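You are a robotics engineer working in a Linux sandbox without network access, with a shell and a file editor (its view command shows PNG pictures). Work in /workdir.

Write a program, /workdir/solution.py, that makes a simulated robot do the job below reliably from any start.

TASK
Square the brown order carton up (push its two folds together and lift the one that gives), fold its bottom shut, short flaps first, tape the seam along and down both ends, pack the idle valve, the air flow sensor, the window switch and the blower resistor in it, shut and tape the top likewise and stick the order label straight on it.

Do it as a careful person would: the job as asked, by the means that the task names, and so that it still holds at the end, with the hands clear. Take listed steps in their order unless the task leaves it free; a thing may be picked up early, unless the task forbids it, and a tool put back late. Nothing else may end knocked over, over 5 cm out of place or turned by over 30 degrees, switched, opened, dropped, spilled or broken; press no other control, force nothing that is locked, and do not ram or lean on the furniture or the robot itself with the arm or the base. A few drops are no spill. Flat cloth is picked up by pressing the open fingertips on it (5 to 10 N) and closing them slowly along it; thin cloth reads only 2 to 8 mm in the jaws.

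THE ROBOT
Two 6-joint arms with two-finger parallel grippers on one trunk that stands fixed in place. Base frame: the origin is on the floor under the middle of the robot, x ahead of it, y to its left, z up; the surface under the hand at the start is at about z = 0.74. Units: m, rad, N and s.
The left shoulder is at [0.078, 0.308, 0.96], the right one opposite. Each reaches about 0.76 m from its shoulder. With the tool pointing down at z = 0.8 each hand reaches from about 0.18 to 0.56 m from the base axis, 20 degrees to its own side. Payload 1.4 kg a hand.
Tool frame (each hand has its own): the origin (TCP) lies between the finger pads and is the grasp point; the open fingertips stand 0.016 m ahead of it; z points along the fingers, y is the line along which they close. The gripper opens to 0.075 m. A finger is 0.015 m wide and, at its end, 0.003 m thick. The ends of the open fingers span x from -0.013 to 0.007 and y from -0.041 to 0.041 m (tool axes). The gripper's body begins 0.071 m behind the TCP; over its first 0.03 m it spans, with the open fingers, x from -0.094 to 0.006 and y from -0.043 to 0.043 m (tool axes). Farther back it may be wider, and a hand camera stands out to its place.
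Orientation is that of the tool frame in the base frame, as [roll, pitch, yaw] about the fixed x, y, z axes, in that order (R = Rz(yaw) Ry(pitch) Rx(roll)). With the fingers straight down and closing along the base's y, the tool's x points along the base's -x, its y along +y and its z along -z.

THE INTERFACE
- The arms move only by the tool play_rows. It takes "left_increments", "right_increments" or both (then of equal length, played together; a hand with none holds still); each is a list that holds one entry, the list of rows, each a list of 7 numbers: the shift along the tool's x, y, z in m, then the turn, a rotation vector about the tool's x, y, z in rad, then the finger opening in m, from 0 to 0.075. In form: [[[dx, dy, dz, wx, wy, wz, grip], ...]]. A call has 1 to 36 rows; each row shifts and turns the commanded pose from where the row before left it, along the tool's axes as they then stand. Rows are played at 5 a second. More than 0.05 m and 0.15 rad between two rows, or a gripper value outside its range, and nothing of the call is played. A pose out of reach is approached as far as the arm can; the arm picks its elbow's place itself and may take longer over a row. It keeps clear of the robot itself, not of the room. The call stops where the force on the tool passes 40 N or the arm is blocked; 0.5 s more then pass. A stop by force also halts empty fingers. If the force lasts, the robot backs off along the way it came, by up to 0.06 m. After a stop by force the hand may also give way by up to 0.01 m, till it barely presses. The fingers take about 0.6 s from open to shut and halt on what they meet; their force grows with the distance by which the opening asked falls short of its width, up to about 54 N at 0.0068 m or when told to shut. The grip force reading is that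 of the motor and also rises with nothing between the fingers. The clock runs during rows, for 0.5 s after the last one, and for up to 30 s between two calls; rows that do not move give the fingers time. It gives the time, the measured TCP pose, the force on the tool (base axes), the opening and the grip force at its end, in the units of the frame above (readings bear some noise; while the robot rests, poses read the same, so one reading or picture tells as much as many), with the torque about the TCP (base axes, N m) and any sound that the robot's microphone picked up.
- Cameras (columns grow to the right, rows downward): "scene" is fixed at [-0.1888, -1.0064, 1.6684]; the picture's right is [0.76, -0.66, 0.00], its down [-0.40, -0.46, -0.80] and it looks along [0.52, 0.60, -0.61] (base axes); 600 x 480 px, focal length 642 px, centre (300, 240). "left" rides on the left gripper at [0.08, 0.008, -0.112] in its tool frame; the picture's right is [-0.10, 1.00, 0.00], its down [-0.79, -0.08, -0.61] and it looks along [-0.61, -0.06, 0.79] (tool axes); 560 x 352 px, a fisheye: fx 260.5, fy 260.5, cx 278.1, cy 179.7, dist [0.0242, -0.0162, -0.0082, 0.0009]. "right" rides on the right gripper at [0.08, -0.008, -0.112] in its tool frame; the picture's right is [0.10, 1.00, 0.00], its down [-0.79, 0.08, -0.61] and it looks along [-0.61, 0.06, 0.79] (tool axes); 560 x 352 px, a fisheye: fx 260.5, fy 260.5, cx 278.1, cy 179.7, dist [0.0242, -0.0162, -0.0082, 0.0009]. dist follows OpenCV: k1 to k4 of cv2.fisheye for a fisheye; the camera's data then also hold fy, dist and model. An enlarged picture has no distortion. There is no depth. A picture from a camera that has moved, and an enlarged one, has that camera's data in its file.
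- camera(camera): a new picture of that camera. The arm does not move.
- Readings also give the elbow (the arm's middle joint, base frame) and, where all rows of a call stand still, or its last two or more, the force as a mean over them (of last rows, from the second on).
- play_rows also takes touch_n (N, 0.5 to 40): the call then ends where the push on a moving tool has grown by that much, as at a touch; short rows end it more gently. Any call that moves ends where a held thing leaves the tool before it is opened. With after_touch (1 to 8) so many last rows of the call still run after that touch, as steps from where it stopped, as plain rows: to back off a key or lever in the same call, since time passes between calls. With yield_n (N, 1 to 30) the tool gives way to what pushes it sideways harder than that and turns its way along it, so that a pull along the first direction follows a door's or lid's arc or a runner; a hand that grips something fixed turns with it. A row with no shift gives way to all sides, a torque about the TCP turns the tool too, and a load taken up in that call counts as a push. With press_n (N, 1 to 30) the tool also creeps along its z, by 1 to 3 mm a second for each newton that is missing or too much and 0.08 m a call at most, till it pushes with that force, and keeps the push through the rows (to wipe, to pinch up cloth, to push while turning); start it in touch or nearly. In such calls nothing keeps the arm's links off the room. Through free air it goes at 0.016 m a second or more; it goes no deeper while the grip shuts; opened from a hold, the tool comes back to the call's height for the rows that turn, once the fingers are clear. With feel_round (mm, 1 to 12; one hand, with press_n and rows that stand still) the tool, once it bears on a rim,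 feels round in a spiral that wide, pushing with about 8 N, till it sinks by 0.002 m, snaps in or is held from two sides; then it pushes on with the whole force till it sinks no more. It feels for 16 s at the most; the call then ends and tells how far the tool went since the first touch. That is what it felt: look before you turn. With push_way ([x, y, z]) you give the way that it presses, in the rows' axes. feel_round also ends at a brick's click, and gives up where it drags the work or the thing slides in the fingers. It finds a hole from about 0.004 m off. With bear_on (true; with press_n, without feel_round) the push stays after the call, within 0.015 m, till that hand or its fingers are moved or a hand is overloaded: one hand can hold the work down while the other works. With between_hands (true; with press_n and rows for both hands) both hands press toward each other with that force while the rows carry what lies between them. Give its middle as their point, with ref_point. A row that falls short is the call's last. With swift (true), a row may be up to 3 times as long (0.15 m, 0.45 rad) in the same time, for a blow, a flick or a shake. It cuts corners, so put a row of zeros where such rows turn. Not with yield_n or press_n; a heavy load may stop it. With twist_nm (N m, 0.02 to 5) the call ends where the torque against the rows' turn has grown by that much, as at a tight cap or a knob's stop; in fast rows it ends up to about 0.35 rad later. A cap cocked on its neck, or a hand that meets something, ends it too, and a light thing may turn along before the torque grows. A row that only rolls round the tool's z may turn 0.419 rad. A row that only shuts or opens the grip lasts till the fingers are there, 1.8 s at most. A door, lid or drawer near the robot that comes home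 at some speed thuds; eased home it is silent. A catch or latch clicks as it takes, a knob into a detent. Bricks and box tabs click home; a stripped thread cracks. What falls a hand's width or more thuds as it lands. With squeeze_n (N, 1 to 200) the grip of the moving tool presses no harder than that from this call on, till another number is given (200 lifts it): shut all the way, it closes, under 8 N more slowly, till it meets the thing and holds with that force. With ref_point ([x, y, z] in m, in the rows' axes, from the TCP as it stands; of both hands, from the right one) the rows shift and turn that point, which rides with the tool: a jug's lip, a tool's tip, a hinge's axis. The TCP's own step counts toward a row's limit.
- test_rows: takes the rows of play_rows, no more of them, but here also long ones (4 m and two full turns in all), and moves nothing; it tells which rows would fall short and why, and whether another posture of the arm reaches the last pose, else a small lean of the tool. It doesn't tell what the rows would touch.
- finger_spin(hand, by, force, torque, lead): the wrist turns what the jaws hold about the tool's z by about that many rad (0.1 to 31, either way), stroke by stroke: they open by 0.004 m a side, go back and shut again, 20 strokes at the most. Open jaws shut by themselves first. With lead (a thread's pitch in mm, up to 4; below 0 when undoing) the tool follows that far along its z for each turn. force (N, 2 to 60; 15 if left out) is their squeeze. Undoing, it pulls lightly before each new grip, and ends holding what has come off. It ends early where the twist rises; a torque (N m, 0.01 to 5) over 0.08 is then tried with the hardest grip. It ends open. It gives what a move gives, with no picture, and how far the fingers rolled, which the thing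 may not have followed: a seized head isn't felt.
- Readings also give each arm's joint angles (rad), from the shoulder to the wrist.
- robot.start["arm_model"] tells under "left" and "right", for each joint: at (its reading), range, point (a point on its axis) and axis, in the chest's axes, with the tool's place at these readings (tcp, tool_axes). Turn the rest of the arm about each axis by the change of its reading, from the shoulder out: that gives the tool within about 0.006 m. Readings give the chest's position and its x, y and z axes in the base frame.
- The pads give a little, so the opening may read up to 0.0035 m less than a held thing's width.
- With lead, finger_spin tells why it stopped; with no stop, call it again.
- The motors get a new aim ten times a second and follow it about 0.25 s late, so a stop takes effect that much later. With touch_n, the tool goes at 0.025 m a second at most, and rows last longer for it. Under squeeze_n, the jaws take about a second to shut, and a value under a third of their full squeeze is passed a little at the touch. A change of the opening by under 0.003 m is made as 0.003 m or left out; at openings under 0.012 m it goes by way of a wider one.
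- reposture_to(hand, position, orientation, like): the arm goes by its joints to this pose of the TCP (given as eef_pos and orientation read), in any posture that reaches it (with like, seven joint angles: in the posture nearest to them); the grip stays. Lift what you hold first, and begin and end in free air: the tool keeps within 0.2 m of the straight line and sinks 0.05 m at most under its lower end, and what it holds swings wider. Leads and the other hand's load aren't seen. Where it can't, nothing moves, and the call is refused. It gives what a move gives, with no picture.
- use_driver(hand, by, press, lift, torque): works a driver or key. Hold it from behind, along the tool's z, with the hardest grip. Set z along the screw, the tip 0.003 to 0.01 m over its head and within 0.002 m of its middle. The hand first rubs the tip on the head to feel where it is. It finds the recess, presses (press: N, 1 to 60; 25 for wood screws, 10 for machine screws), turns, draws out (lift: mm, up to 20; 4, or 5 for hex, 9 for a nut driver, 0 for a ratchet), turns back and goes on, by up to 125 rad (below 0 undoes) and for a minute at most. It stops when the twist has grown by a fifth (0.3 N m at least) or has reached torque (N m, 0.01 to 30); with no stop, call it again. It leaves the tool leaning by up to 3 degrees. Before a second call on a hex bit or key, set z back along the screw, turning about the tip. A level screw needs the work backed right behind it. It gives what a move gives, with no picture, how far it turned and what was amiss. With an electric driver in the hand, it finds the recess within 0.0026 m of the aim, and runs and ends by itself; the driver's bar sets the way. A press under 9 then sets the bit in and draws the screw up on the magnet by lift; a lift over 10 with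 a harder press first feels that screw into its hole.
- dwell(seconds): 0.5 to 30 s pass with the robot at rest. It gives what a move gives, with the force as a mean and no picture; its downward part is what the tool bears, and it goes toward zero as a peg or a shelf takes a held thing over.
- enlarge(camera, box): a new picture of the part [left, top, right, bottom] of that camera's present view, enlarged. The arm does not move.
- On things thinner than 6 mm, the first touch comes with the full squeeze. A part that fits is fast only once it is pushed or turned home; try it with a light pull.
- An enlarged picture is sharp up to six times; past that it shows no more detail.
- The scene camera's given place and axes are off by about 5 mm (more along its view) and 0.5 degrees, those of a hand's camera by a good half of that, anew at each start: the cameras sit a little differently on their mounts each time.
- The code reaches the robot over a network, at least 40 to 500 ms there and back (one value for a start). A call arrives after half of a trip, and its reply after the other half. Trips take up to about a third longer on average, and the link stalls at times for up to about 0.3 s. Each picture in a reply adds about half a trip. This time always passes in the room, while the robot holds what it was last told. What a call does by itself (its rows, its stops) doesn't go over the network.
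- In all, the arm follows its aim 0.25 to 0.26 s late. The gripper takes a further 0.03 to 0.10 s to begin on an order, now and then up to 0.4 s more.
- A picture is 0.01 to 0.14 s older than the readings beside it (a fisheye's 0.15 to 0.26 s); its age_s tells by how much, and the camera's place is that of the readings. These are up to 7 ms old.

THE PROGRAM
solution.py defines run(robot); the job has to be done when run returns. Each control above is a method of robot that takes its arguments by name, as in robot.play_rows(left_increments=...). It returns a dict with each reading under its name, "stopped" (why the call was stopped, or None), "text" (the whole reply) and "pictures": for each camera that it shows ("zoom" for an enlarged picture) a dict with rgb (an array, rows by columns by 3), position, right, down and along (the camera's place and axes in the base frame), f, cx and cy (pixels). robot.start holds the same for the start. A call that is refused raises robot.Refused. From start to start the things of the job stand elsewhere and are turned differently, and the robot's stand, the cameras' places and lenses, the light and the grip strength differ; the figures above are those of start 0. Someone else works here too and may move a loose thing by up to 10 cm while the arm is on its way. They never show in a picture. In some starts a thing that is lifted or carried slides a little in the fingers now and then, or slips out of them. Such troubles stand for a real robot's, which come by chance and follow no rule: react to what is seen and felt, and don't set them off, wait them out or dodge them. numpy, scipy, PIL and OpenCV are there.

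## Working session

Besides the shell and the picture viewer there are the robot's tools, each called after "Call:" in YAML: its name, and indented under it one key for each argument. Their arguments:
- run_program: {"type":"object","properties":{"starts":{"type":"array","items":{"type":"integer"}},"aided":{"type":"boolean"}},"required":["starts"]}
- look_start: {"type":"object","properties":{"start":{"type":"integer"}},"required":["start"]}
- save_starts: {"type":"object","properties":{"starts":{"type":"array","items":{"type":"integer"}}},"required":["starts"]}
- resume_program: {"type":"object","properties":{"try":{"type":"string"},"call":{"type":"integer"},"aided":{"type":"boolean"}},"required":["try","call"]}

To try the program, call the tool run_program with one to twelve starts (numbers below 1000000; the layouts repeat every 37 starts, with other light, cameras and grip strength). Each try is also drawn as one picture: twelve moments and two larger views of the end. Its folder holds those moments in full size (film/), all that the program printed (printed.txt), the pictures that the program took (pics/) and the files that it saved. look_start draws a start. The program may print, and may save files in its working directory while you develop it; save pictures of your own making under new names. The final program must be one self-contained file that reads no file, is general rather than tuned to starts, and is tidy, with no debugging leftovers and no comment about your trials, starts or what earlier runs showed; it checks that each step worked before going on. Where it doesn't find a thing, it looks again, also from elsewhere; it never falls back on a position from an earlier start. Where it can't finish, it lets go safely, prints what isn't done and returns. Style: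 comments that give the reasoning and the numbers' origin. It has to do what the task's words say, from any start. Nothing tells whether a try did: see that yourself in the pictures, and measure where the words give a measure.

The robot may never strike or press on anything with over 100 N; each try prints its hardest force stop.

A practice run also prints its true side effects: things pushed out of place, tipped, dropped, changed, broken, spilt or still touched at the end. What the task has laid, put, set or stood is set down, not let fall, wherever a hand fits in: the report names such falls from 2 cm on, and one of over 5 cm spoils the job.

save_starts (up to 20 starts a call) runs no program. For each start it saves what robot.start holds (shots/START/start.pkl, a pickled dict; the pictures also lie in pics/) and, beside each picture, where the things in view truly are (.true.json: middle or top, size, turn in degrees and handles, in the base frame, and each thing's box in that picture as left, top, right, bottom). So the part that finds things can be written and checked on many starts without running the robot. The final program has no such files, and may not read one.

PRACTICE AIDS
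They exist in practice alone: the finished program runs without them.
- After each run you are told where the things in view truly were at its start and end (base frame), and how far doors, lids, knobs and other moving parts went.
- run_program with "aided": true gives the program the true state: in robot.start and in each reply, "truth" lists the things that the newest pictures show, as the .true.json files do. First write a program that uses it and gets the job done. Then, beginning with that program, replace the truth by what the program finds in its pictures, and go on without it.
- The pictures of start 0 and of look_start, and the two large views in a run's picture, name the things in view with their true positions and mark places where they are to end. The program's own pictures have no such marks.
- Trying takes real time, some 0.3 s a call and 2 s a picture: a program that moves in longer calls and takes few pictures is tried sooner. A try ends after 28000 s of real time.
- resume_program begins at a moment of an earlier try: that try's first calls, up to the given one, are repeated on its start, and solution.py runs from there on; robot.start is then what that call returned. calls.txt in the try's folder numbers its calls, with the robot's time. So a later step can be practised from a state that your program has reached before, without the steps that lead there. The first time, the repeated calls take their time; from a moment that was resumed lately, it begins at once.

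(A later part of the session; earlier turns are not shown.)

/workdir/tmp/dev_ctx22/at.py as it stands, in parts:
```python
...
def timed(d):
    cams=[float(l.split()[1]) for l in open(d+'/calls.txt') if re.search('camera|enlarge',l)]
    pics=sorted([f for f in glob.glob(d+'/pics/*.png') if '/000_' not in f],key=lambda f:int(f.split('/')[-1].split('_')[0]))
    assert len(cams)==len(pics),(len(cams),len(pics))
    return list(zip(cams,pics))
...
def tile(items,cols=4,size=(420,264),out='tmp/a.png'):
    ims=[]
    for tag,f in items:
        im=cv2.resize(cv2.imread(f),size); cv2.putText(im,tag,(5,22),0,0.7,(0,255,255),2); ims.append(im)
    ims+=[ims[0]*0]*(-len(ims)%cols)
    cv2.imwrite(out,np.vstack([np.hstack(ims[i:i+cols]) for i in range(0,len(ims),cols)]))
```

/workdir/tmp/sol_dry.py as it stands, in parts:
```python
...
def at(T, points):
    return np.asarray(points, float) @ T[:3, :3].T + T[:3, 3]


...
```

View /workdir/tmp/ends.png

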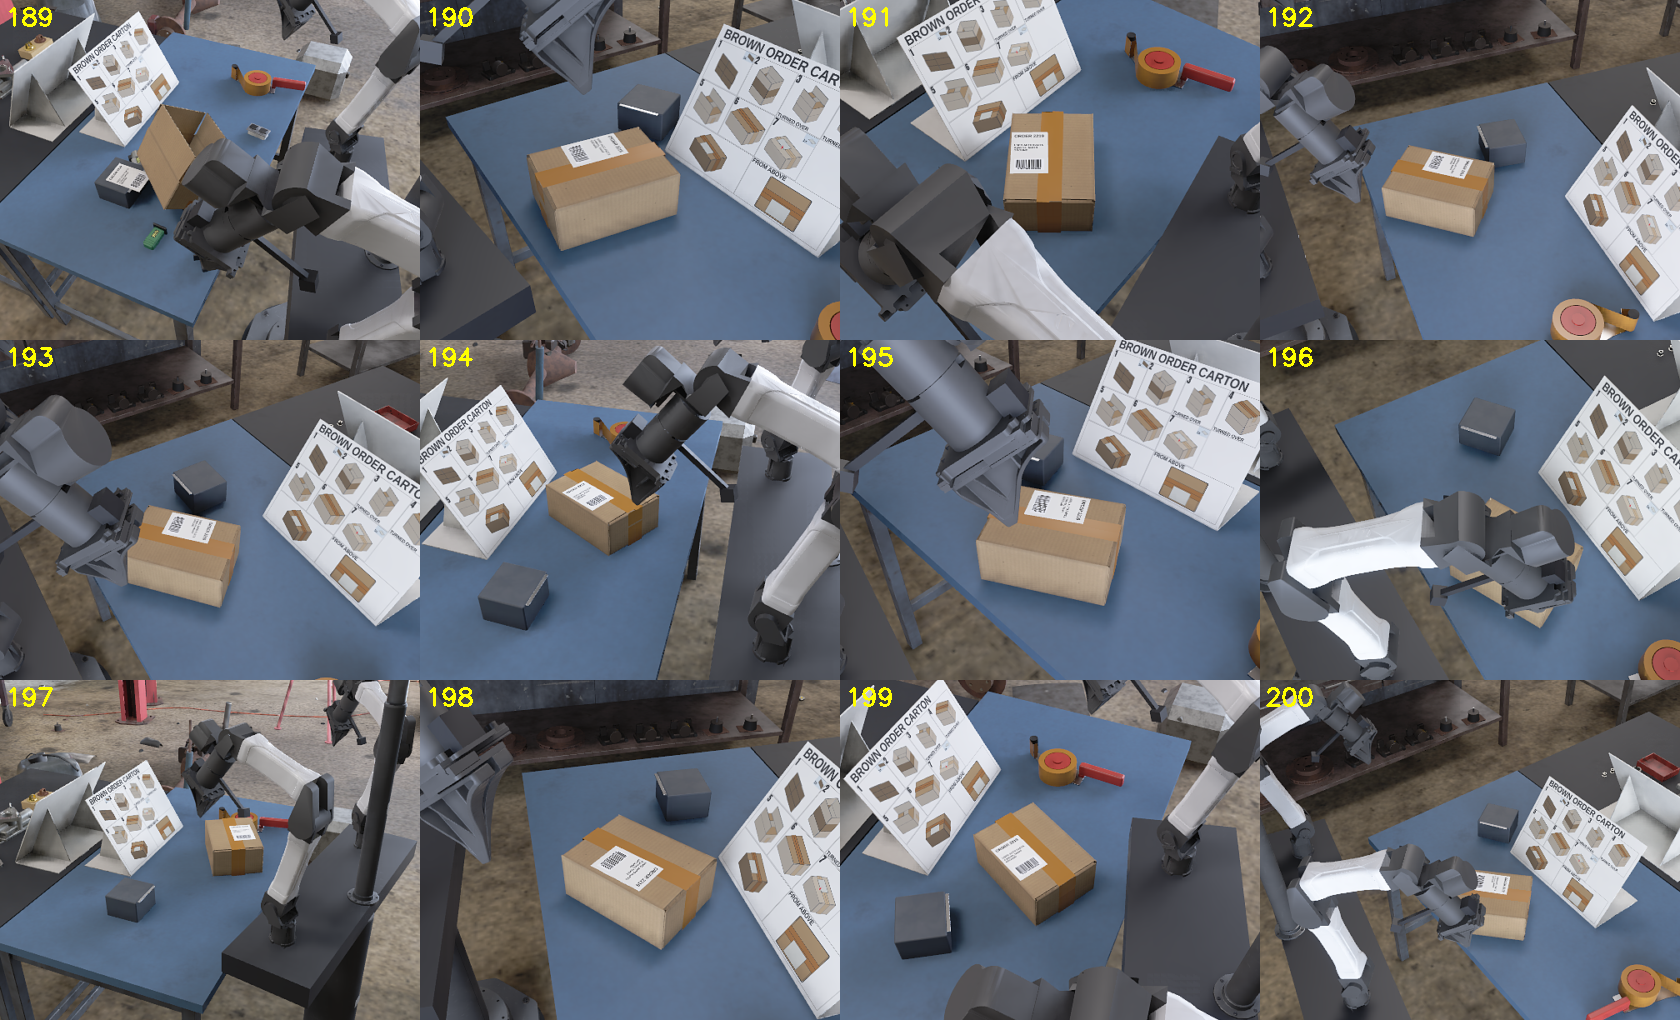

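```bash
cd /workdir && ls runs/124_start189 runs/124_start189/film; for d in runs/124_*; do echo "== $d"; cat $d/printed.txt | cut -c1-200; done
```

```text
runs/124_start189:
calls.txt
film
film.png
pics
printed.txt
solution.py

runs/124_start189/film:
00_0s.png
01_48s.png
02_94s.png
03_141s.png
04_205s.png
05_312s.png
06_496s.png
07_681s.png
08_904s.png
09_1062s.png
10_1244s.png
11_1449s.png
== runs/124_start189
   56 s: done finding the things
  124 s: done making room
  267 s: done squaring the carton up
  362 s: done standing it up
  542 s: done folding the bottom
  740 s: done taping the bottom
  888 s: done turning it over
  923 s: stopped in row 5 (right hand): the held thing left the tool; the commanded pose is now the measured one
  987 s: the right jaws have not got the thing (gap 0.0000 m)
 1047 s: the right jaws have not got the thing (gap 0.0000 m)
 1105 s: the right jaws have not got the thing (gap 0.0000 m)
 1163 s: the right jaws have not got the thing (gap 0.0000 m)
 1222 s: the right jaws have not got the thing (gap 0.0000 m)
 1282 s: the right jaws have not got the thing (gap 0.0000 m)
 1340 s: the right jaws have not got the thing (gap 0.0000 m)
 1399 s: the right jaws have not got the thing (gap 0.0000 m)
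Stopped: the carton cannot be brought within reach. Not done: packing the parts, folding the top, taping the top, putting the tape gun back, laying the label on, pressing the label down.
== runs/124_start190
   46 s: done finding the things
   46 s: done making room
  191 s: done squaring the carton up
  235 s: done standing it up
  416 s: done folding the bottom
  631 s: done taping the bottom
  749 s: done turning it over
  846 s: a part has been moved
 1294 s: done packing the parts
 1487 s: done folding the top
 1644 s: done taping the top
 1718 s: done putting the tape gun back
 1816 s: done laying the label on
 1888 s: done pressing the label down
== runs/124_start191
   57 s: done finding the things
  126 s: done making room
  219 s: done squaring the carton up
  256 s: the left jaws have not got the thing (gap 0.0332 m)
  309 s: the left jaws have not got the thing (gap 0.0335 m)
  365 s: the left jaws have not got the thing (gap 0.0329 m)
  417 s: the left jaws have not got the thing (gap 0.0335 m)
  471 s: the left jaws have not got the thing (gap 0.0335 m)
  528 s: the left jaws have not got the thing (gap 0.0335 m)
  601 s: done standing it up
  831 s: done folding the bottom
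 1067 s: the seam is not taped yet
 1300 s: the seam is not taped yet
 1505 s: the seam is not taped yet
 1704 s: the seam is not taped yet
 1895 s: done taping the bottom
 2017 s: done turning it over
 2440 s: done packing the parts
 2626 s: done folding the top
 2875 s: the seam is not taped yet
 3079 s: the seam is not taped yet
 3258 s: done taping the top
 3310 s: done putting the tape gun back
 3386 s: the label does not hang in the jaws
 3491 s: done laying the label on
 3570 s: done pressing the label down
== runs/124_start192
   55 s: done finding the things
  149 s: done making room
  241 s: the carton has got away
  360 s: done squaring the carton up
  549 s: done standing it up
  713 s: done folding the bottom
  924 s: done taping the bottom
 1060 s: done turning it over
 1421 s: done packing the parts
 1603 s: done folding the top
 1775 s: done taping the top
 1876 s: done putting the tape gun back
 1956 s: done laying the label on
 2032 s: done pressing the label down
== runs/124_start193
   56 s: done finding the things
  117 s: done making room
  250 s: done squaring the carton up
  328 s: done standing it up
  505 s: done folding the bottom
  754 s: the seam is not taped yet
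  966 s: the seam is not taped yet
 1177 s: the seam is not taped yet
 1381 s: done taping the bottom
 1407 s: the right arm finds no clear way
 1591 s: done turning it over
 1641 s: a part has been moved
 1991 s: done packing the parts
 2143 s: done folding the top
 2322 s: done taping the top
 2379 s: done putting the tape gun back
 2460 s: done laying the label on
 2538 s: done pressing the label down
== runs/124_start194
   48 s: done finding the things
   48 s: done making room
  183 s: done squaring the carton up
  256 s: done standing it up
  383 s: done folding the bottom
  572 s: the seam is not taped yet
  721 s: done taping the bottom
  853 s: done turning it over
  948 s: a part has been moved
 1202 s: done packing the parts
 1337 s: done folding the top
 1493 s: done taping the top
 1538 s: done putting the tape gun back
 1613 s: done laying the label on
 1682 s: done pressing the label down
== runs/124_start195
   55 s: done finding the things
  122 s: done making room
  312 s: done squaring the carton up
  357 s: done standing it up
  518 s: done folding the bottom
  733 s: done taping the bottom
  820 s: done turning it over
  927 s: a part has been moved
 1224 s: done packing the parts
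 1388 s: done folding the top
 1563 s: done taping the top
 1612 s: done putting the tape gun back
 1689 s: done laying the label on
 1767 s: done pressing the label down
== runs/124_start196
   50 s: done finding the things
   50 s: done making room
  183 s: done squaring the carton up
  255 s: done standing it up
  418 s: done folding the bottom
  628 s: done taping the bottom
  761 s: done turning it over
 1107 s: done packing the parts
 1283 s: done folding the top
 1451 s: done taping the top
 1507 s: done putting the tape gun back
 1576 s: done laying the label on
 1648 s: done pressing the label down
== runs/124_start197
   49 s: done finding the things
  103 s: done making room
  225 s: done squaring the carton up
  271 s: done standing it up
  444 s: done folding the bottom
  590 s: done taping the bottom
  688 s: done turning it over
 1063 s: done packing the parts
 1229 s: done folding the top
 1380 s: the seam is not taped yet
 1526 s: done taping the top
 1571 s: done putting the tape gun back
 1639 s: done laying the label on
 1712 s: done pressing the label down
== runs/124_start198
   53 s: done finding the things
   53 s: done making room
  149 s: done squaring the carton up
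  229 s: done standing it up
  418 s: done folding the bottom
  620 s: done taping the bottom
  730 s: done turning it over
  914 s: stopped in row 5 (right hand): the held thing left the tool; the commanded pose is now the measured one
 1077 s: done packing the parts
 1195 s: the right long flap is stuck
 1480 s: done folding the top
 1642 s: done taping the top
 1691 s: done putting the tape gun back
 1769 s: done laying the label on
 1842 s: done pressing the label down
== runs/124_start199
   47 s: done finding the things
  106 s: done making room
  238 s: done squaring the carton up
  287 s: done standing it up
  485 s: done folding the bottom
  695 s: the seam is not taped yet
  889 s: done taping the bottom
 1005 s: done turning it over
 1287 s: done packing the parts
 1319 s: a short flap is stuck
 1605 s: done folding the top
 1776 s: the seam is not taped yet
 1943 s: the seam is not taped yet
 2109 s: done taping the top
 2157 s: done putting the tape gun back
 2250 s: done laying the label on
 2319 s: done pressing the label down
== runs/124_start200
   55 s: done finding the things
   55 s: done making room
  201 s: done squaring the carton up
  248 s: done standing it up
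  402 s: done folding the bottom
  662 s: done taping the bottom
  831 s: done turning it over
 1059 s: a part has been moved
 1279 s: done packing the parts
 1434 s: done folding the top
 1621 s: done taping the top
 1711 s: done putting the tape gun back
 1800 s: done laying the label on
 1874 s: done pressing the label down
```

View /workdir/runs/124_start196/film.png

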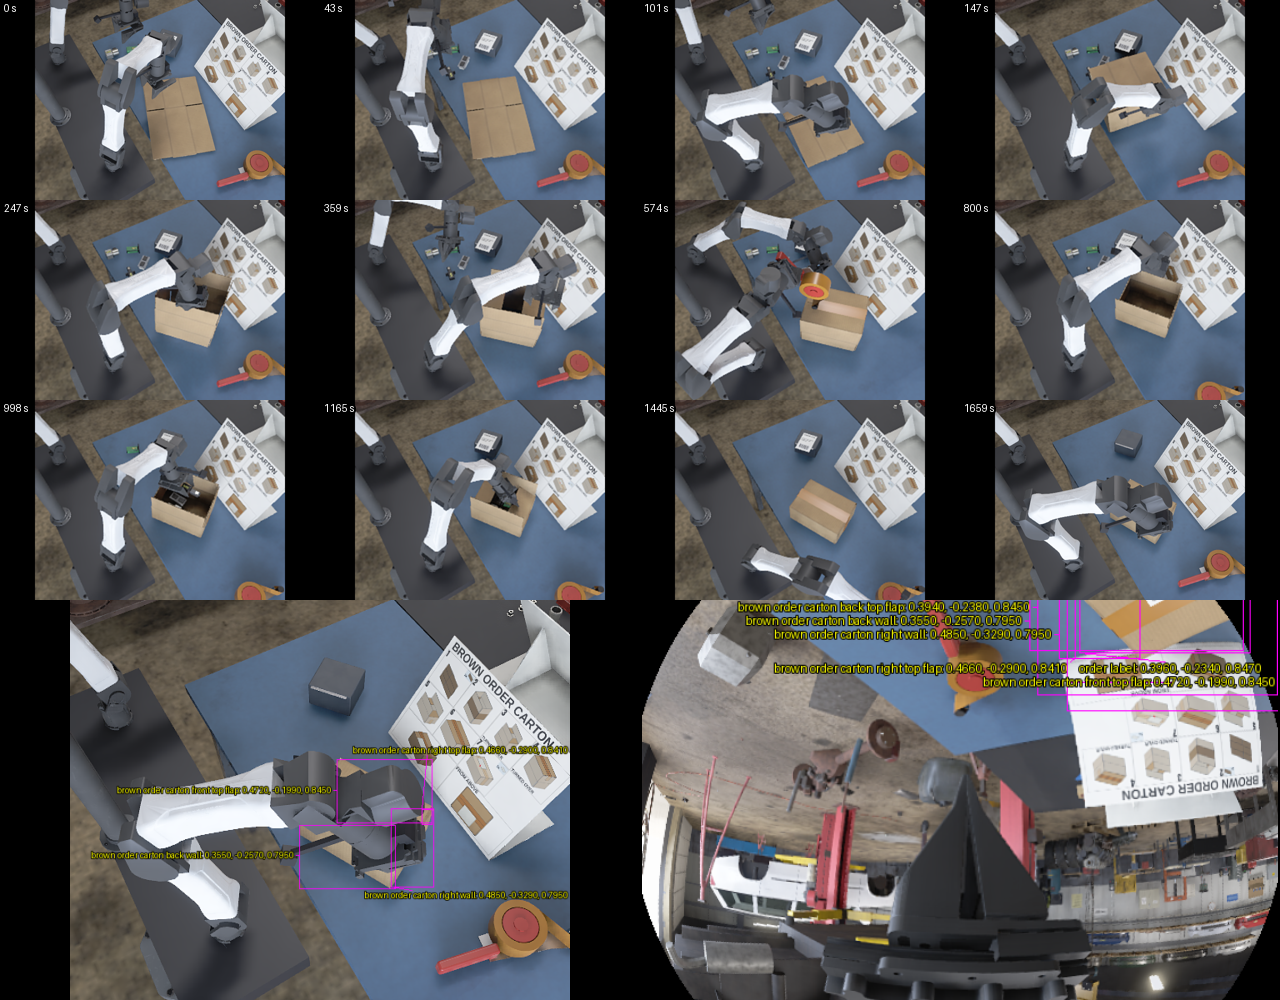

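View /workdir/runs/124_start189/film.png

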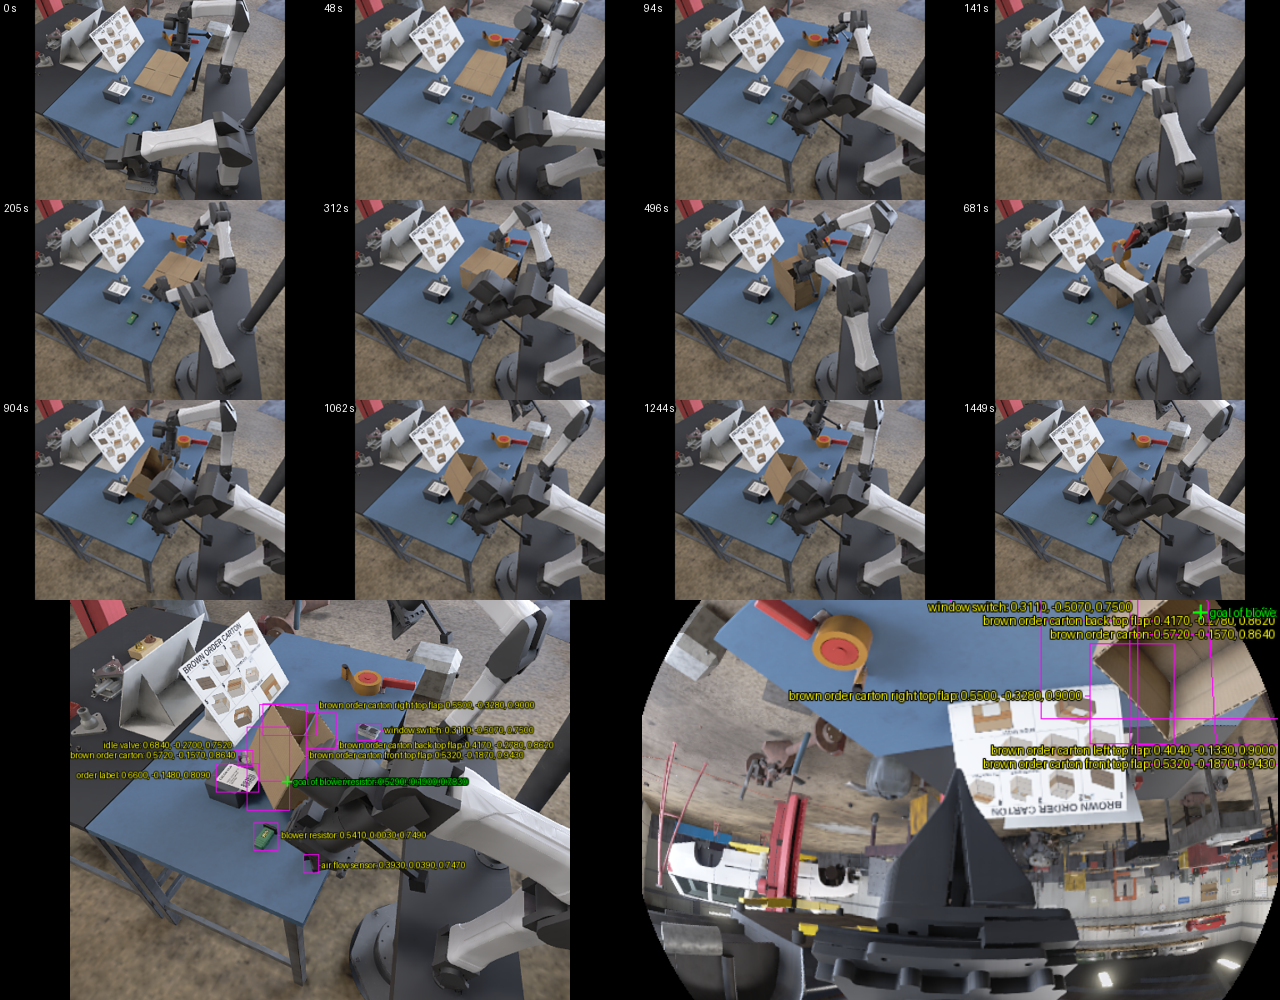

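```bash
cd /workdir && cat dev/at.py; ls runs/124_start196/pics | grep png | tail -12; cat dev/m_carry.py
```

```text
"""pictures of a run by robot time"""
import cv2,glob,re,numpy as np
def timed(d):
    cams=[float(l.split()[1]) for l in open(d+'/calls.txt') if re.search('camera|enlarge',l)]
    pics=sorted([f for f in glob.glob(d+'/pics/*.png') if '/000_' not in f],key=lambda f:int(f.split('/')[-1].split('_')[0]))
    assert len(cams)==len(pics),(len(cams),len(pics))
    return list(zip(cams,pics))
def when(d,text): return [float(l.split()[0]) for l in open(d+'/printed.txt') if text in l][0]
def tile(items,cols=4,size=(420,264),out='tmp/a.png'):
    ims=[]
    for tag,f in items:
        im=cv2.resize(cv2.imread(f),size); cv2.putText(im,tag,(5,22),0,0.7,(0,255,255),2); ims.append(im)
    ims+=[ims[0]*0]*(-len(ims)%cols)
    cv2.imwrite(out,np.vstack([np.hstack(ims[i:i+cols]) for i in range(0,len(ims),cols)]))
617_right.png
662_left.png
666_right.png
669_right.png
673_right.png
690_right.png
693_right.png
697_left.png
701_left.png
712_right.png
715_right.png
769_left.png

# ------------------------------------------------------------------ carrying and turning the carton

PINCH_OPENING = 0.065                         # jaws that meet a flap 45 degrees askew then pass its edge by 0.01


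class Carrying(Folding):

    def places(self, yaws):
        """Frames in which the carton would stand on the table, and the room round each."""
        frames = all_standing(np.arange(0.3, 0.63, 0.02), np.arange(-0.5, 0.2, 0.025), yaws, self.table + self.carton.height)
        room = self.room_round(frames, hull(self.carton.height))
        return frames[room > 0.02], room[room > 0.02]

    def carried(self, place):
        """The carton's frames on its way to a place, in sixths, its lowest corner 0.03 over the table."""
        middle, points = pose(-WALL / 2 * Z), hull(self.carton.height).corners()
        frames = [between(self.carton.frame @ middle, place @ middle, t) @ inv(middle) for t in np.linspace(0, 1, 7)]
        return np.array([pose((self.table + 0.03 - at(frame, points)[:, 2].min()) * Z) @ frame for frame in frames] + [place])

    def pinches(self):
        """The best holds on the middle of a long flap, where a lift does not shear the carton. Of a lying carton
        it is the upper one; the jaws may meet it up to 45 degrees too steep, for they tip the carton up anyway.
        The flap then stays bent by a quarter of that, so each hold is given with it bent and with it straight."""
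        carton, found = self.carton, []
        lying = carton.frame[2, 2] < 0.5
        holds = grid((-0.025, 0, 0.025), range(-70, 71, 10), (1, -1))
        for side, edge, sixths in product(SIDES, SIDES, range(4 if lying else 1)):
            if carton.crease(edge)[2, 3] > self.table + 0.05:
                meets = astride(holds, carton, edge, 0, -15 * sixths, FLAP - BITE)
                grips = np.stack([astride(holds, carton, edge, bend, bend, FLAP - BITE) for bend in (-4 * sixths, 0)], 1)
                boxes = self.boxes("carton") + carton.boxes(**{edge: 180})
                q, costs = self.strain(side, np.array([meets, pose(0.04 * carton.frame[:3, 2]) @ meets]), boxes, opening=PINCH_OPENING, alone=True)
                costs = costs.max(0) + crowding(side, q[0], PINCH_OPENING, swept(other(side), [parked(other(side))]))
                costs += 10 * np.abs(holds[:, 0]) + (holds[:, 1] / 100) ** 2 + 0.1 * sixths ** 2
                found += [(costs[k], side, sixths, meets[k], inv(carton.frame) @ grips[k]) for k in np.argsort(costs)[:20]]
        if not found:
            raise Failed("no flap of the carton can be taken")
        return [pinch for pinch in found if pinch[0] < min(pinch[0] for pinch in found) + 2]

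    def plan_carry(self, goal):
        """The hold and the way that bring the carton nearest to the goal."""
        carton, yaw = self.carton, heading(self.carton.frame[:3, 0])
        goal = goal @ pose(R=rot(Z, 180 * (goal[:3, 0] @ carton.frame[:3, 0] < 0)))
        places = np.concatenate([[goal], self.places(yaw + np.arange(-60, 61, 20))[0]])
        shortfall, plans = remoteness(places, goal), []
        shortfall = 8 * shortfall + (shortfall > 0.005)
        for cost, side, sixths, meet, (grip, straight) in self.pinches():
            room = inverse(side, pose(0.05 * Z) @ places @ grip)[1]
            for k in np.argsort(shortfall + over(0.2 - room, 0.12)).take([0, 1, 5, 25, 125], mode="clip"):
                frames = self.carried(places[k])[sixths:]
                worst = self.strain(side, frames @ grip, self.boxes("carton"), opening=0, alone=True)[1].max()
                cramped = over(0.025 - self.room_round(frames[1:], hull(carton.height), 1).min(), 0.015)
                plans.append((cost + worst + cramped + shortfall[k], side, meet, grip, straight, frames))
        return min(plans, key=lambda plan: plan[0])

    def carry_towards(self, goal):
        """Take the carton by a long flap, stand it up if it lies, and carry it as near to the goal as one hold allows."""
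        carton = self.carton
        cost, side, meet, grip, straight, frames = self.plan_carry(goal)
        arm, askew = self.arm[side], apart(meet, carton.frame @ straight)[1]
        note(self, side, [meet, frames[-1] @ grip], [cost, 1000 + np.degrees(askew), 1000 + remoteness(frames[-1], goal)])
        before = pose(0.04 * carton.frame[:3, 2]) @ meet
        self.make_room(side)
        self.go(side, before, PINCH_OPENING)
        self.settle(side, within=0.003)
        self.line({side: meet}, pace=0.012)
        # Jaws that meet the flap askew bend it up as they shut, so they rise meanwhile.
        gap = 2 * CARD + BITE * np.tan(askew)
        self.set_grip(side, gap, 3, squeeze_n=30)
        self.line({side: pose((FLAP - BITE) * np.sin(askew) * Z) @ meet}, pace=0.005, grip={side: (gap, 0)})
        try:
            self.grasp(side, (CARD / 4, 3 * CARD), 30)
        except Missed:                        # going straight up, the lower finger would hook the carton
            self.line({side: [meet, before]}, pace=0.012)
            raise
        trace(self, side, 'pinch %.4f' % arm.gap)
        arm.weight = CARTON_WEIGHT
        try:
            self.line({side: list(frames[:-1] @ grip)}, pace=0.018)
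            trace(self, side, 'over %.4f' % arm.gap)
            self.line({side: [frames[-1] @ grip, frames[-1] @ straight]}, pace=0.008)
        finally:
            carton.frame = arm.tool @ inv(grip)
        arm.empty()
        self.set_grip(side, 0.04)
        self.line({side: pose(0.045 * Z) @ arm.aim})
        self.expect(Carton(frames[-1] @ pose(R=rot(Z, 180 * (frames[-1][:3, 0] @ goal[:3, 0] < 0))), carton.height, carton.shear, carton.folded))
        self.face(side, self.carton.corners(), 0.38)              # from right above a flap its outline tells little

    def move_towards(self, goal):
        """It is shoved if it is too heavy to hang by a flap, or has no standing one within reach."""
        if self.packed or self.carton.folded[RIGHT] or self.carton.frame[2, 2] > 0.5 and self.pinches()[0][0] > 15:
            return self.shove_carton(goal)
        try:
            self.carry_towards(goal)
            self.find_carton(shear=5)
        except Missed as trouble:
            self.report(trouble)
            self.find_fallen()

    def find_fallen(self):
        """It lies, or stands with the end up by which it was held."""
        likeliest, rival, _ = [carton for carton in self.carton.resting(self.table) if carton.frame[2, 2] > -0.5]
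        self.expect(likeliest)
        self.let_go()
        self.find_carton([rival], shear=5)

    def plan_turn(self, frame, pivot, goal):
        """Where the fingertips go on the short walls, the moves that they make together, and the cost."""
        start, end, axis = at(frame, pivot), at(goal, pivot), frame[:3, 0]
        reach = np.hypot(SHORT / 2 + CARD + abs(pivot[1]), self.carton.height + pivot[2])
        moves = [pose(), pose((*end[:2], self.table + reach + 0.015) - start), pose(end - start)]
        tips, costs = {}, []
        for side in SIDES:
            outward = axis * np.sign(axis[1] * FOOT[side][1])
            spot = start + (LONG / 2 + CARD) * outward
            R = attitudes(side, spot, range(-30, 81, 10), range(-70, 71, 10))
            R = R[rise(R, outward) > 8]
            # The carton swings round, so the hand keeps behind the whole plane of its wall.
            balls = hand_balls(0)[6:]
            R = R[(((balls[:, :3] - TIP) @ np.swapaxes(R, 1, 2)) @ outward - balls[:, 3]).min(1) > 0.008]
            off, liking = pose(0.025 * outward), over(25 - rise(R, outward), 25) + slippery(R, outward)
            tips[side], cost = self.easiest(side, poking(spot, R, outward), moves + [off, moves[-1] @ off], self.boxes("carton"),
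                                            liking, opening=0, alone=True)
            costs.append(cost)
        return tips, moves, max(costs)

    def quarter_turn(self, pivot, goal):
        """Two fingertips take the carton by its short walls, off its balance, and lift: it swings round under them."""
        carton, axis = self.carton, self.carton.frame[:3, 0]
        tips, moves, cost = self.plan_turn(carton.frame, pivot, goal)
        outward = {side: axis * np.sign(axis[1] * FOOT[side][1]) for side in SIDES}
        note(self, RIGHT, [tips[RIGHT]], [cost])
        self.go_both({side: pose(0.025 * outward[side]) @ tips[side] for side in SIDES})
        self.settle(*SIDES)
        self.line(tips, pace=0.005)
        self.stay(SIDES, 4, push={side: -10 * outward[side] for side in SIDES})       # the joints' give takes 3 N of it
        for arm in self.arm.values():
            arm.weight, arm.weight_at = CARTON_WEIGHT / 2, TIP
        self.line({side: moves[1] @ tips[side] for side in SIDES}, pace=0.006, rest=5)
        trace(self, LEFT, 'up'); trace(self, RIGHT, 'up'); TRACE and box_true(self)
        # Fingertips that have lost the carton spring together by 0.04 and more; then they keep above it.
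        end = moves[1 if length(self.arm[LEFT].tip - self.arm[RIGHT].tip) < LONG - 0.015 else 2]
        self.line({side: end @ tips[side] for side in SIDES}, pace=0.006)
        for arm in self.arm.values():
            arm.weight = 0
        self.stay(SIDES, 6, push=dict.fromkeys(SIDES, 0 * Z))
        self.line({side: pose(0.025 * outward[side]) @ end @ tips[side] for side in SIDES}, pace=0.012)
        self.expect(Carton(goal, carton.height, carton.shear, carton.folded))

    def onto_side(self, frame):
        """The pivot, level with the balance of the carton, that lays it on a long wall in its place, and how it then lies."""
        height = self.carton.height
        return (0, -0.06, -0.064), frame @ pose((0, height / 2, SHORT / 2 + CARD - height), rot(X, -90))

    def turning_cost(self, frame):
        room = self.room_round(frame[None], hull(self.carton.height))[0]
        return self.plan_turn(frame, *self.onto_side(frame))[2] + over(0.06 - room, 0.04) + over(frame[0, 3] - FARTHEST, 0.06)

    def turn_upright(self):
        """The taped bottom makes the carton stiff enough to be held between two fingertips. First it is shoved
        round until its ends face the two hands."""
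        for attempt in range(12):
            before, frame, height = self.carton, self.carton.frame, self.carton.height
            if frame[2, 2] < -0.5:
                return self.expect(Carton(frame @ pose(-WALL * Z, rot(X, 180)), WALL + CARD / 2))
            if frame[2, 2] > 0.5:
                places, room = self.places(range(-95, -69, 5))
                places = places[np.argsort(over(0.08 - room, 0.04) + over(places[:, 0, 3] - FARTHEST, 0.04) + 8 * remoteness(places, frame))[:60:5]]
                goal = self.better_place(frame, places, self.turning_cost, 0.2 * 1.5 ** attempt)
                if goal is not None:
                    self.shove_carton(goal)
                    continue
                save(self, 'shoved')
                self.quarter_turn(*self.onto_side(frame))
            else:
                way = np.sign(frame[2, 1])
                self.quarter_turn((0, 0, 0.012 - WALL), frame @ pose((0, -way * (SHORT + CARD) / 2, -height / 2), rot(X, 90 * way)))
            self.find_carton([before] + [carton for carton in self.carton.resting(self.table)[1:] if carton.frame[2, 2] < -0.5])
        raise Failed("the carton cannot be turned over")
```

```bash
cd /workdir && grep -n "def to_workplace" -A75 dev/m_tape.py; awk '$0 ~ / (88[0-9]|89[0-9]|9[0-9][0-9])\.[0-9] ?s/' runs/124_start189/calls.txt | head -5; head -3 runs/124_start189/calls.txt; wc solution.py
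```

```text
61:    def to_workplace(self, costs_of):
62-        for attempt in range(9):
63-            now = costs_of(self.carton.frame[None])[0] if self.carton.frame[2, 2] > 0.5 else np.inf
64-            print('  work cost %.1f' % now)
65-            if now < 1.2:
66-                return
67-            goal, best = self.workplace()
68-            if now < 1.2 * best + 0.8 + 0.3 * attempt or np.less(apart(self.carton.frame, goal), (0.008 + 0.001 * attempt, 0.06)).all():
69-                return
70-            self.move_towards(goal)
71-        raise Failed("the carton cannot be brought within reach")
72-
73-    def fold_flaps(self):
74-        """Once one long flap is down, it holds both short ones."""
75-        for attempt in range(6):
76-            if self.carton.folded[RIGHT] >= 45:
77-                if self.fold_long_flap(LEFT):
78-                    return
79-                continue
80-            self.to_workplace(self.working_costs)
81-            if not all(map(self.fold_short_flap, ENDS)):
82-                self.report("a short flap is stuck")
83-                for edge in SIDES:
84-                    self.spread_flap(edge, 24 + 3 * attempt)
85-                continue
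86-            self.squeeze_crease(FAR, 160, 4 + 5 * attempt)
87-            self.find_carton(far=90)
88-            self.to_workplace(self.working_costs)
89-            save(self, 'short%d' % self.packed)
90-            if self.fold_long_flap(RIGHT):
91-                self.carton.folded[NEAR] = 85
92-        raise Failed("the long flaps do not fold")
93-
94-    def look_for_gun(self):
95-        self.solids["gun"], views = gun_boxes(self.gun), []
96-        points = np.vstack(corners_of(self.solids["gun"]))
97-        self.make_room(RIGHT)
98-        for again in range(5):
99-            views.append(self.look_at(RIGHT, points, 0.3 + 0.05 * again, again))
100-            with suppress(Failed):
101-                if again:
102-                    return self.find_gun(views[-2:])
103-        raise Failed("the tape gun is not in sight")
104-
105-    def grip_costs(self, places, grips):
106-        """For the gun lying in each place, how hard each grip is. The later ones lie farther from its balance and slip sooner."""
107-        poses = (places[:, None] @ grips).reshape(-1, 4, 4)
108-        costs = [self.strain(RIGHT, pose(z * Z) @ poses, self.boxes("gun"), touching=6, opening=0.06, alone=True)[1] for z in (0, 0.05)]
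109-        return np.maximum(*costs).reshape(len(places), -1) + (0.07 + 0.15 * self.gun_slips ** 2) * np.arange(len(grips))
110-
111-    def shift_gun(self, place):
112-        costs = self.grip_costs(np.array([self.gun, place]), PLAIN_GRIPS).max(0)
113-        note(self, RIGHT, [self.gun @ PLAIN_GRIPS[costs.argmin()]], [costs.min()])
114-        self.take_gun(PLAIN_GRIPS[costs.argmin()])
115-        self.lay_gun(place)
116-        self.look_for_gun()
117-
118-    def shifting_costs(self, places):
119-        """How hard it is to lay the gun in each place, with a grip that also suits it where it lies."""
120-        taking = self.grip_costs(self.gun[None], PLAIN_GRIPS)[0]
121-        best = np.argsort(taking)[:3]
122-        return np.maximum(self.grip_costs(places, PLAIN_GRIPS[best]), taking[best]).min(1)
123-
124-    def lay_gun_ready(self):
125-        """For taping the hand has to hold the gun the other way round, which the wrist seldom allows where it lies.
126-        So it is first laid down turned, well clear of the carton. If its handle is out of reach, it is dragged nearer."""
127-        for _ in range(3):
128-            if self.shifting_costs(self.gun[None])[0] > 3.5:
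129-                self.gun = self.draw_in(self.gun, self.solids["gun"], GUN_TOP, 14, lambda places: self.grip_costs(places, PLAIN_GRIPS).min(1))
130-                self.look_for_gun()
131-        places = all_standing(np.arange(0.27, 0.6, 0.03), np.arange(-0.78, -0.35, 0.03), range(0, 101, 10), self.gun[2, 3])
132-        corners = at_each(places, np.vstack(corners_of(gun_boxes(pose()))))
133-        room = {name: np.min([box.distance(corners).min(1) for box in boxes], 0) for name, boxes in self.solids.items() if boxes and name != "gun"}
134-        costs = (self.grip_costs(places, TAPING_GRIP[None])[:, 0] + self.shifting_costs(places) + 2 * remoteness(places, self.gun)
135-                 + over(0.02 - within(self.outline, corners).min(1), 0.03) + over(0.17 - room["carton"], 0.06)
136-                 + over(0.05 - np.min([*room.values()], 0), 0.02))
336 886.2 s play_rows
337 887.6 s dwell
338 887.9 s camera
339 888.5 s camera
340 899.3 s play_rows
1 4.9 s play_rows
2 6.3 s dwell
3 6.6 s camera
  2858  18460 152926 solution.py
```

```bash
cd /workdir && python3 -c "
exec(open('dev/at.py').read())
d='runs/124_start196'
T=timed(d)
items=[('%d %s'%(t,f.split('_')[-1][:-4]),f) for t,f in T if t>1440][-12:]
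tile(items)
d='runs/124_start189'
T=timed(d)
items=[('%d %s'%(t,f.split('_')[-1][:-4]),f) for t,f in T if 880<t<1060][:16]
tile(items,out='tmp/b.png')
"
```

```text
(no output)
```

View /workdir/tmp/a.png

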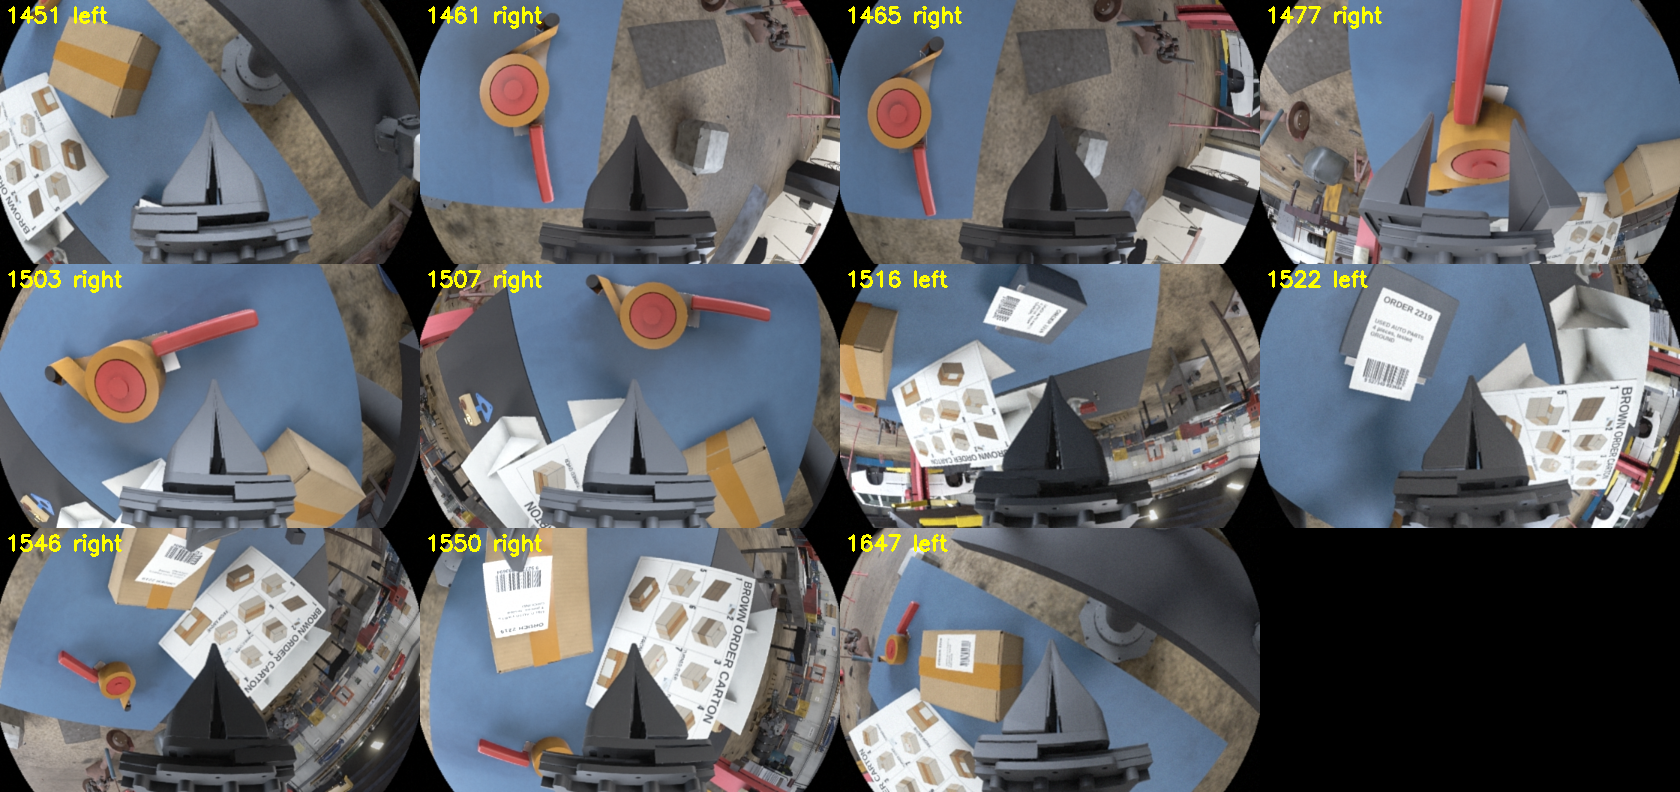

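View /workdir/tmp/b.png

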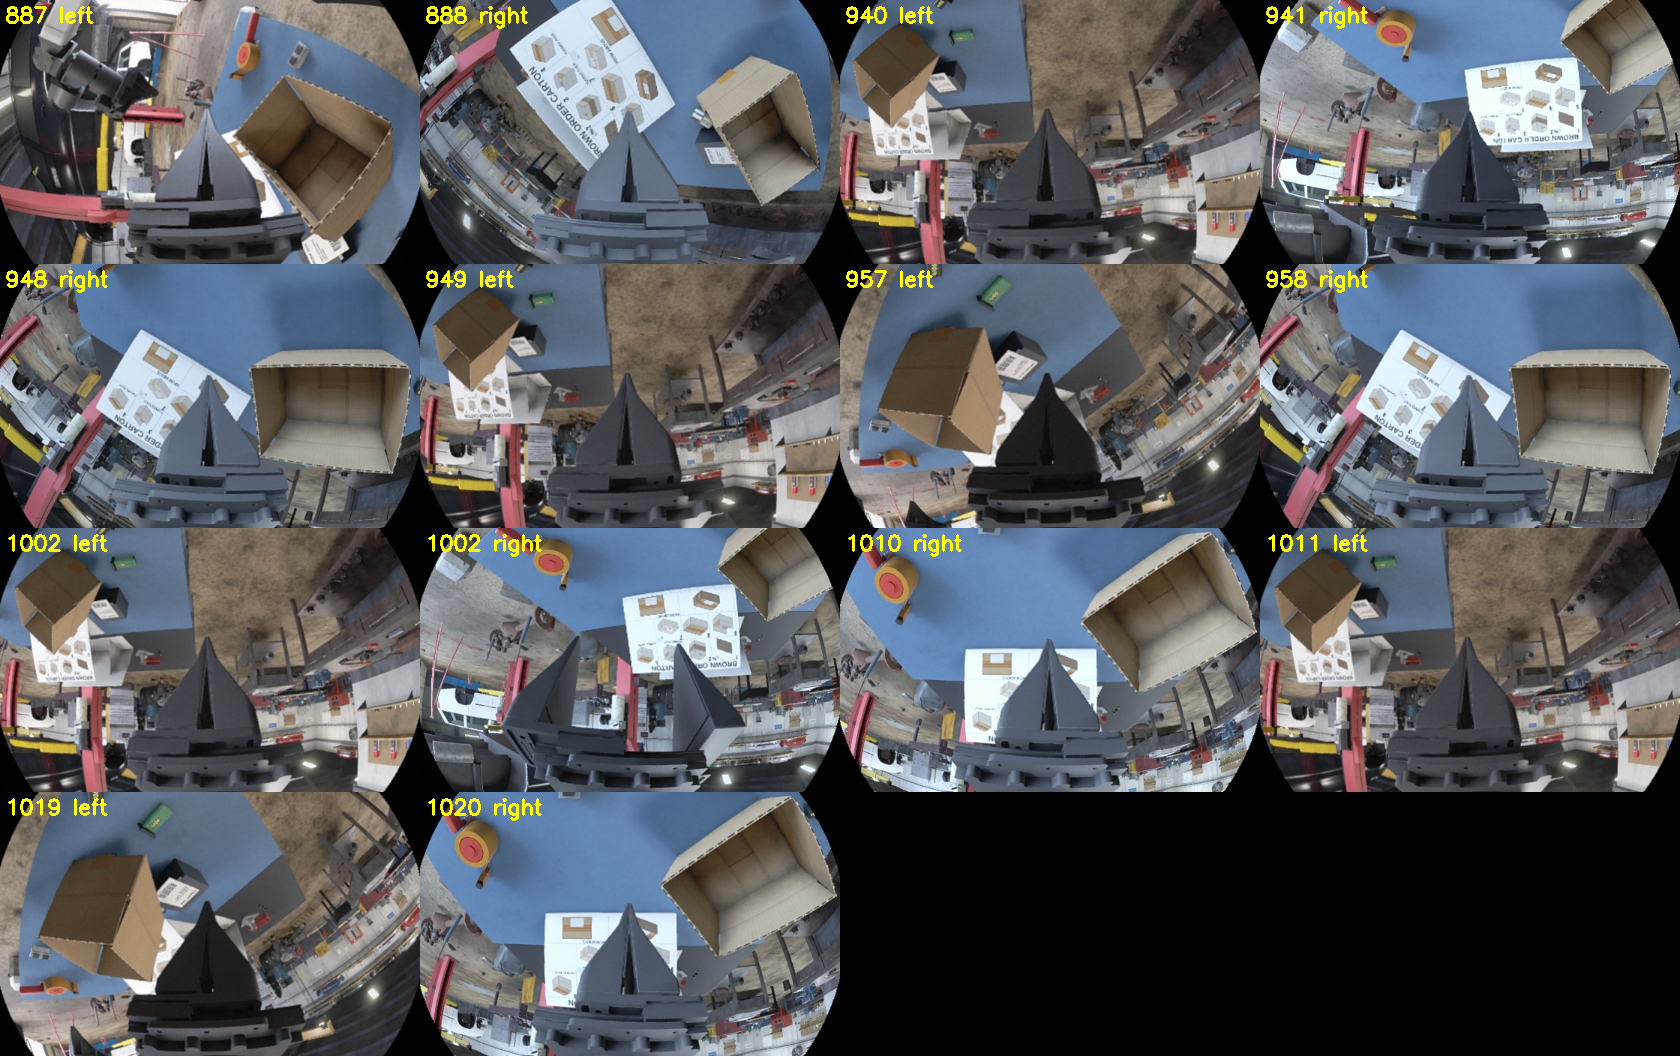

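```bash
cd /workdir && python3 -c "
exec(open('dev/at.py').read())
d='runs/124_start189'
T=timed(d)
a=cv2.imread(d+'/film/11_1449s.png')[70:250,170:400]; a=cv2.resize(a,(800,626),interpolation=cv2.INTER_CUBIC)
b=cv2.imread(d+'/film/08_904s.png')[70:250,170:400]; b=cv2.resize(b,(800,626),interpolation=cv2.INTER_CUBIC)
f=[f for t,f in T if 956<t<959]
c=cv2.imread(f[0])[40:270,20:314]; c=cv2.resize(c,(800,626),interpolation=cv2.INTER_CUBIC)
e=cv2.imread(f[1])[60:290,266:560]; e=cv2.resize(e,(800,626),interpolation=cv2.INTER_CUBIC)
cv2.imwrite('tmp/a.png',np.vstack([np.hstack([b,a]),np.hstack([c,e])]))
"; sed -n 336,362p runs/124_start189/calls.txt
```

```text
336 886.2 s play_rows
337 887.6 s dwell
338 887.9 s camera
339 888.5 s camera
340 899.3 s play_rows
341 904.0 s play_rows
342 905.3 s play_rows
343 907.0 s play_rows
344 911.0 s play_rows
345 912.8 s play_rows
346 915.1 s play_rows
347 918.8 s play_rows
348 921.2 s play_rows
349 922.4 s reposture_to
350 923.4 s reposture_to
351 925.1 s play_rows
352 927.2 s play_rows
353 928.9 s play_rows
354 931.1 s play_rows
355 933.5 s play_rows
356 935.4 s play_rows
357 938.7 s play_rows
358 940.0 s dwell
359 940.4 s camera
360 941.0 s camera
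361 946.9 s play_rows
362 948.3 s dwell
```

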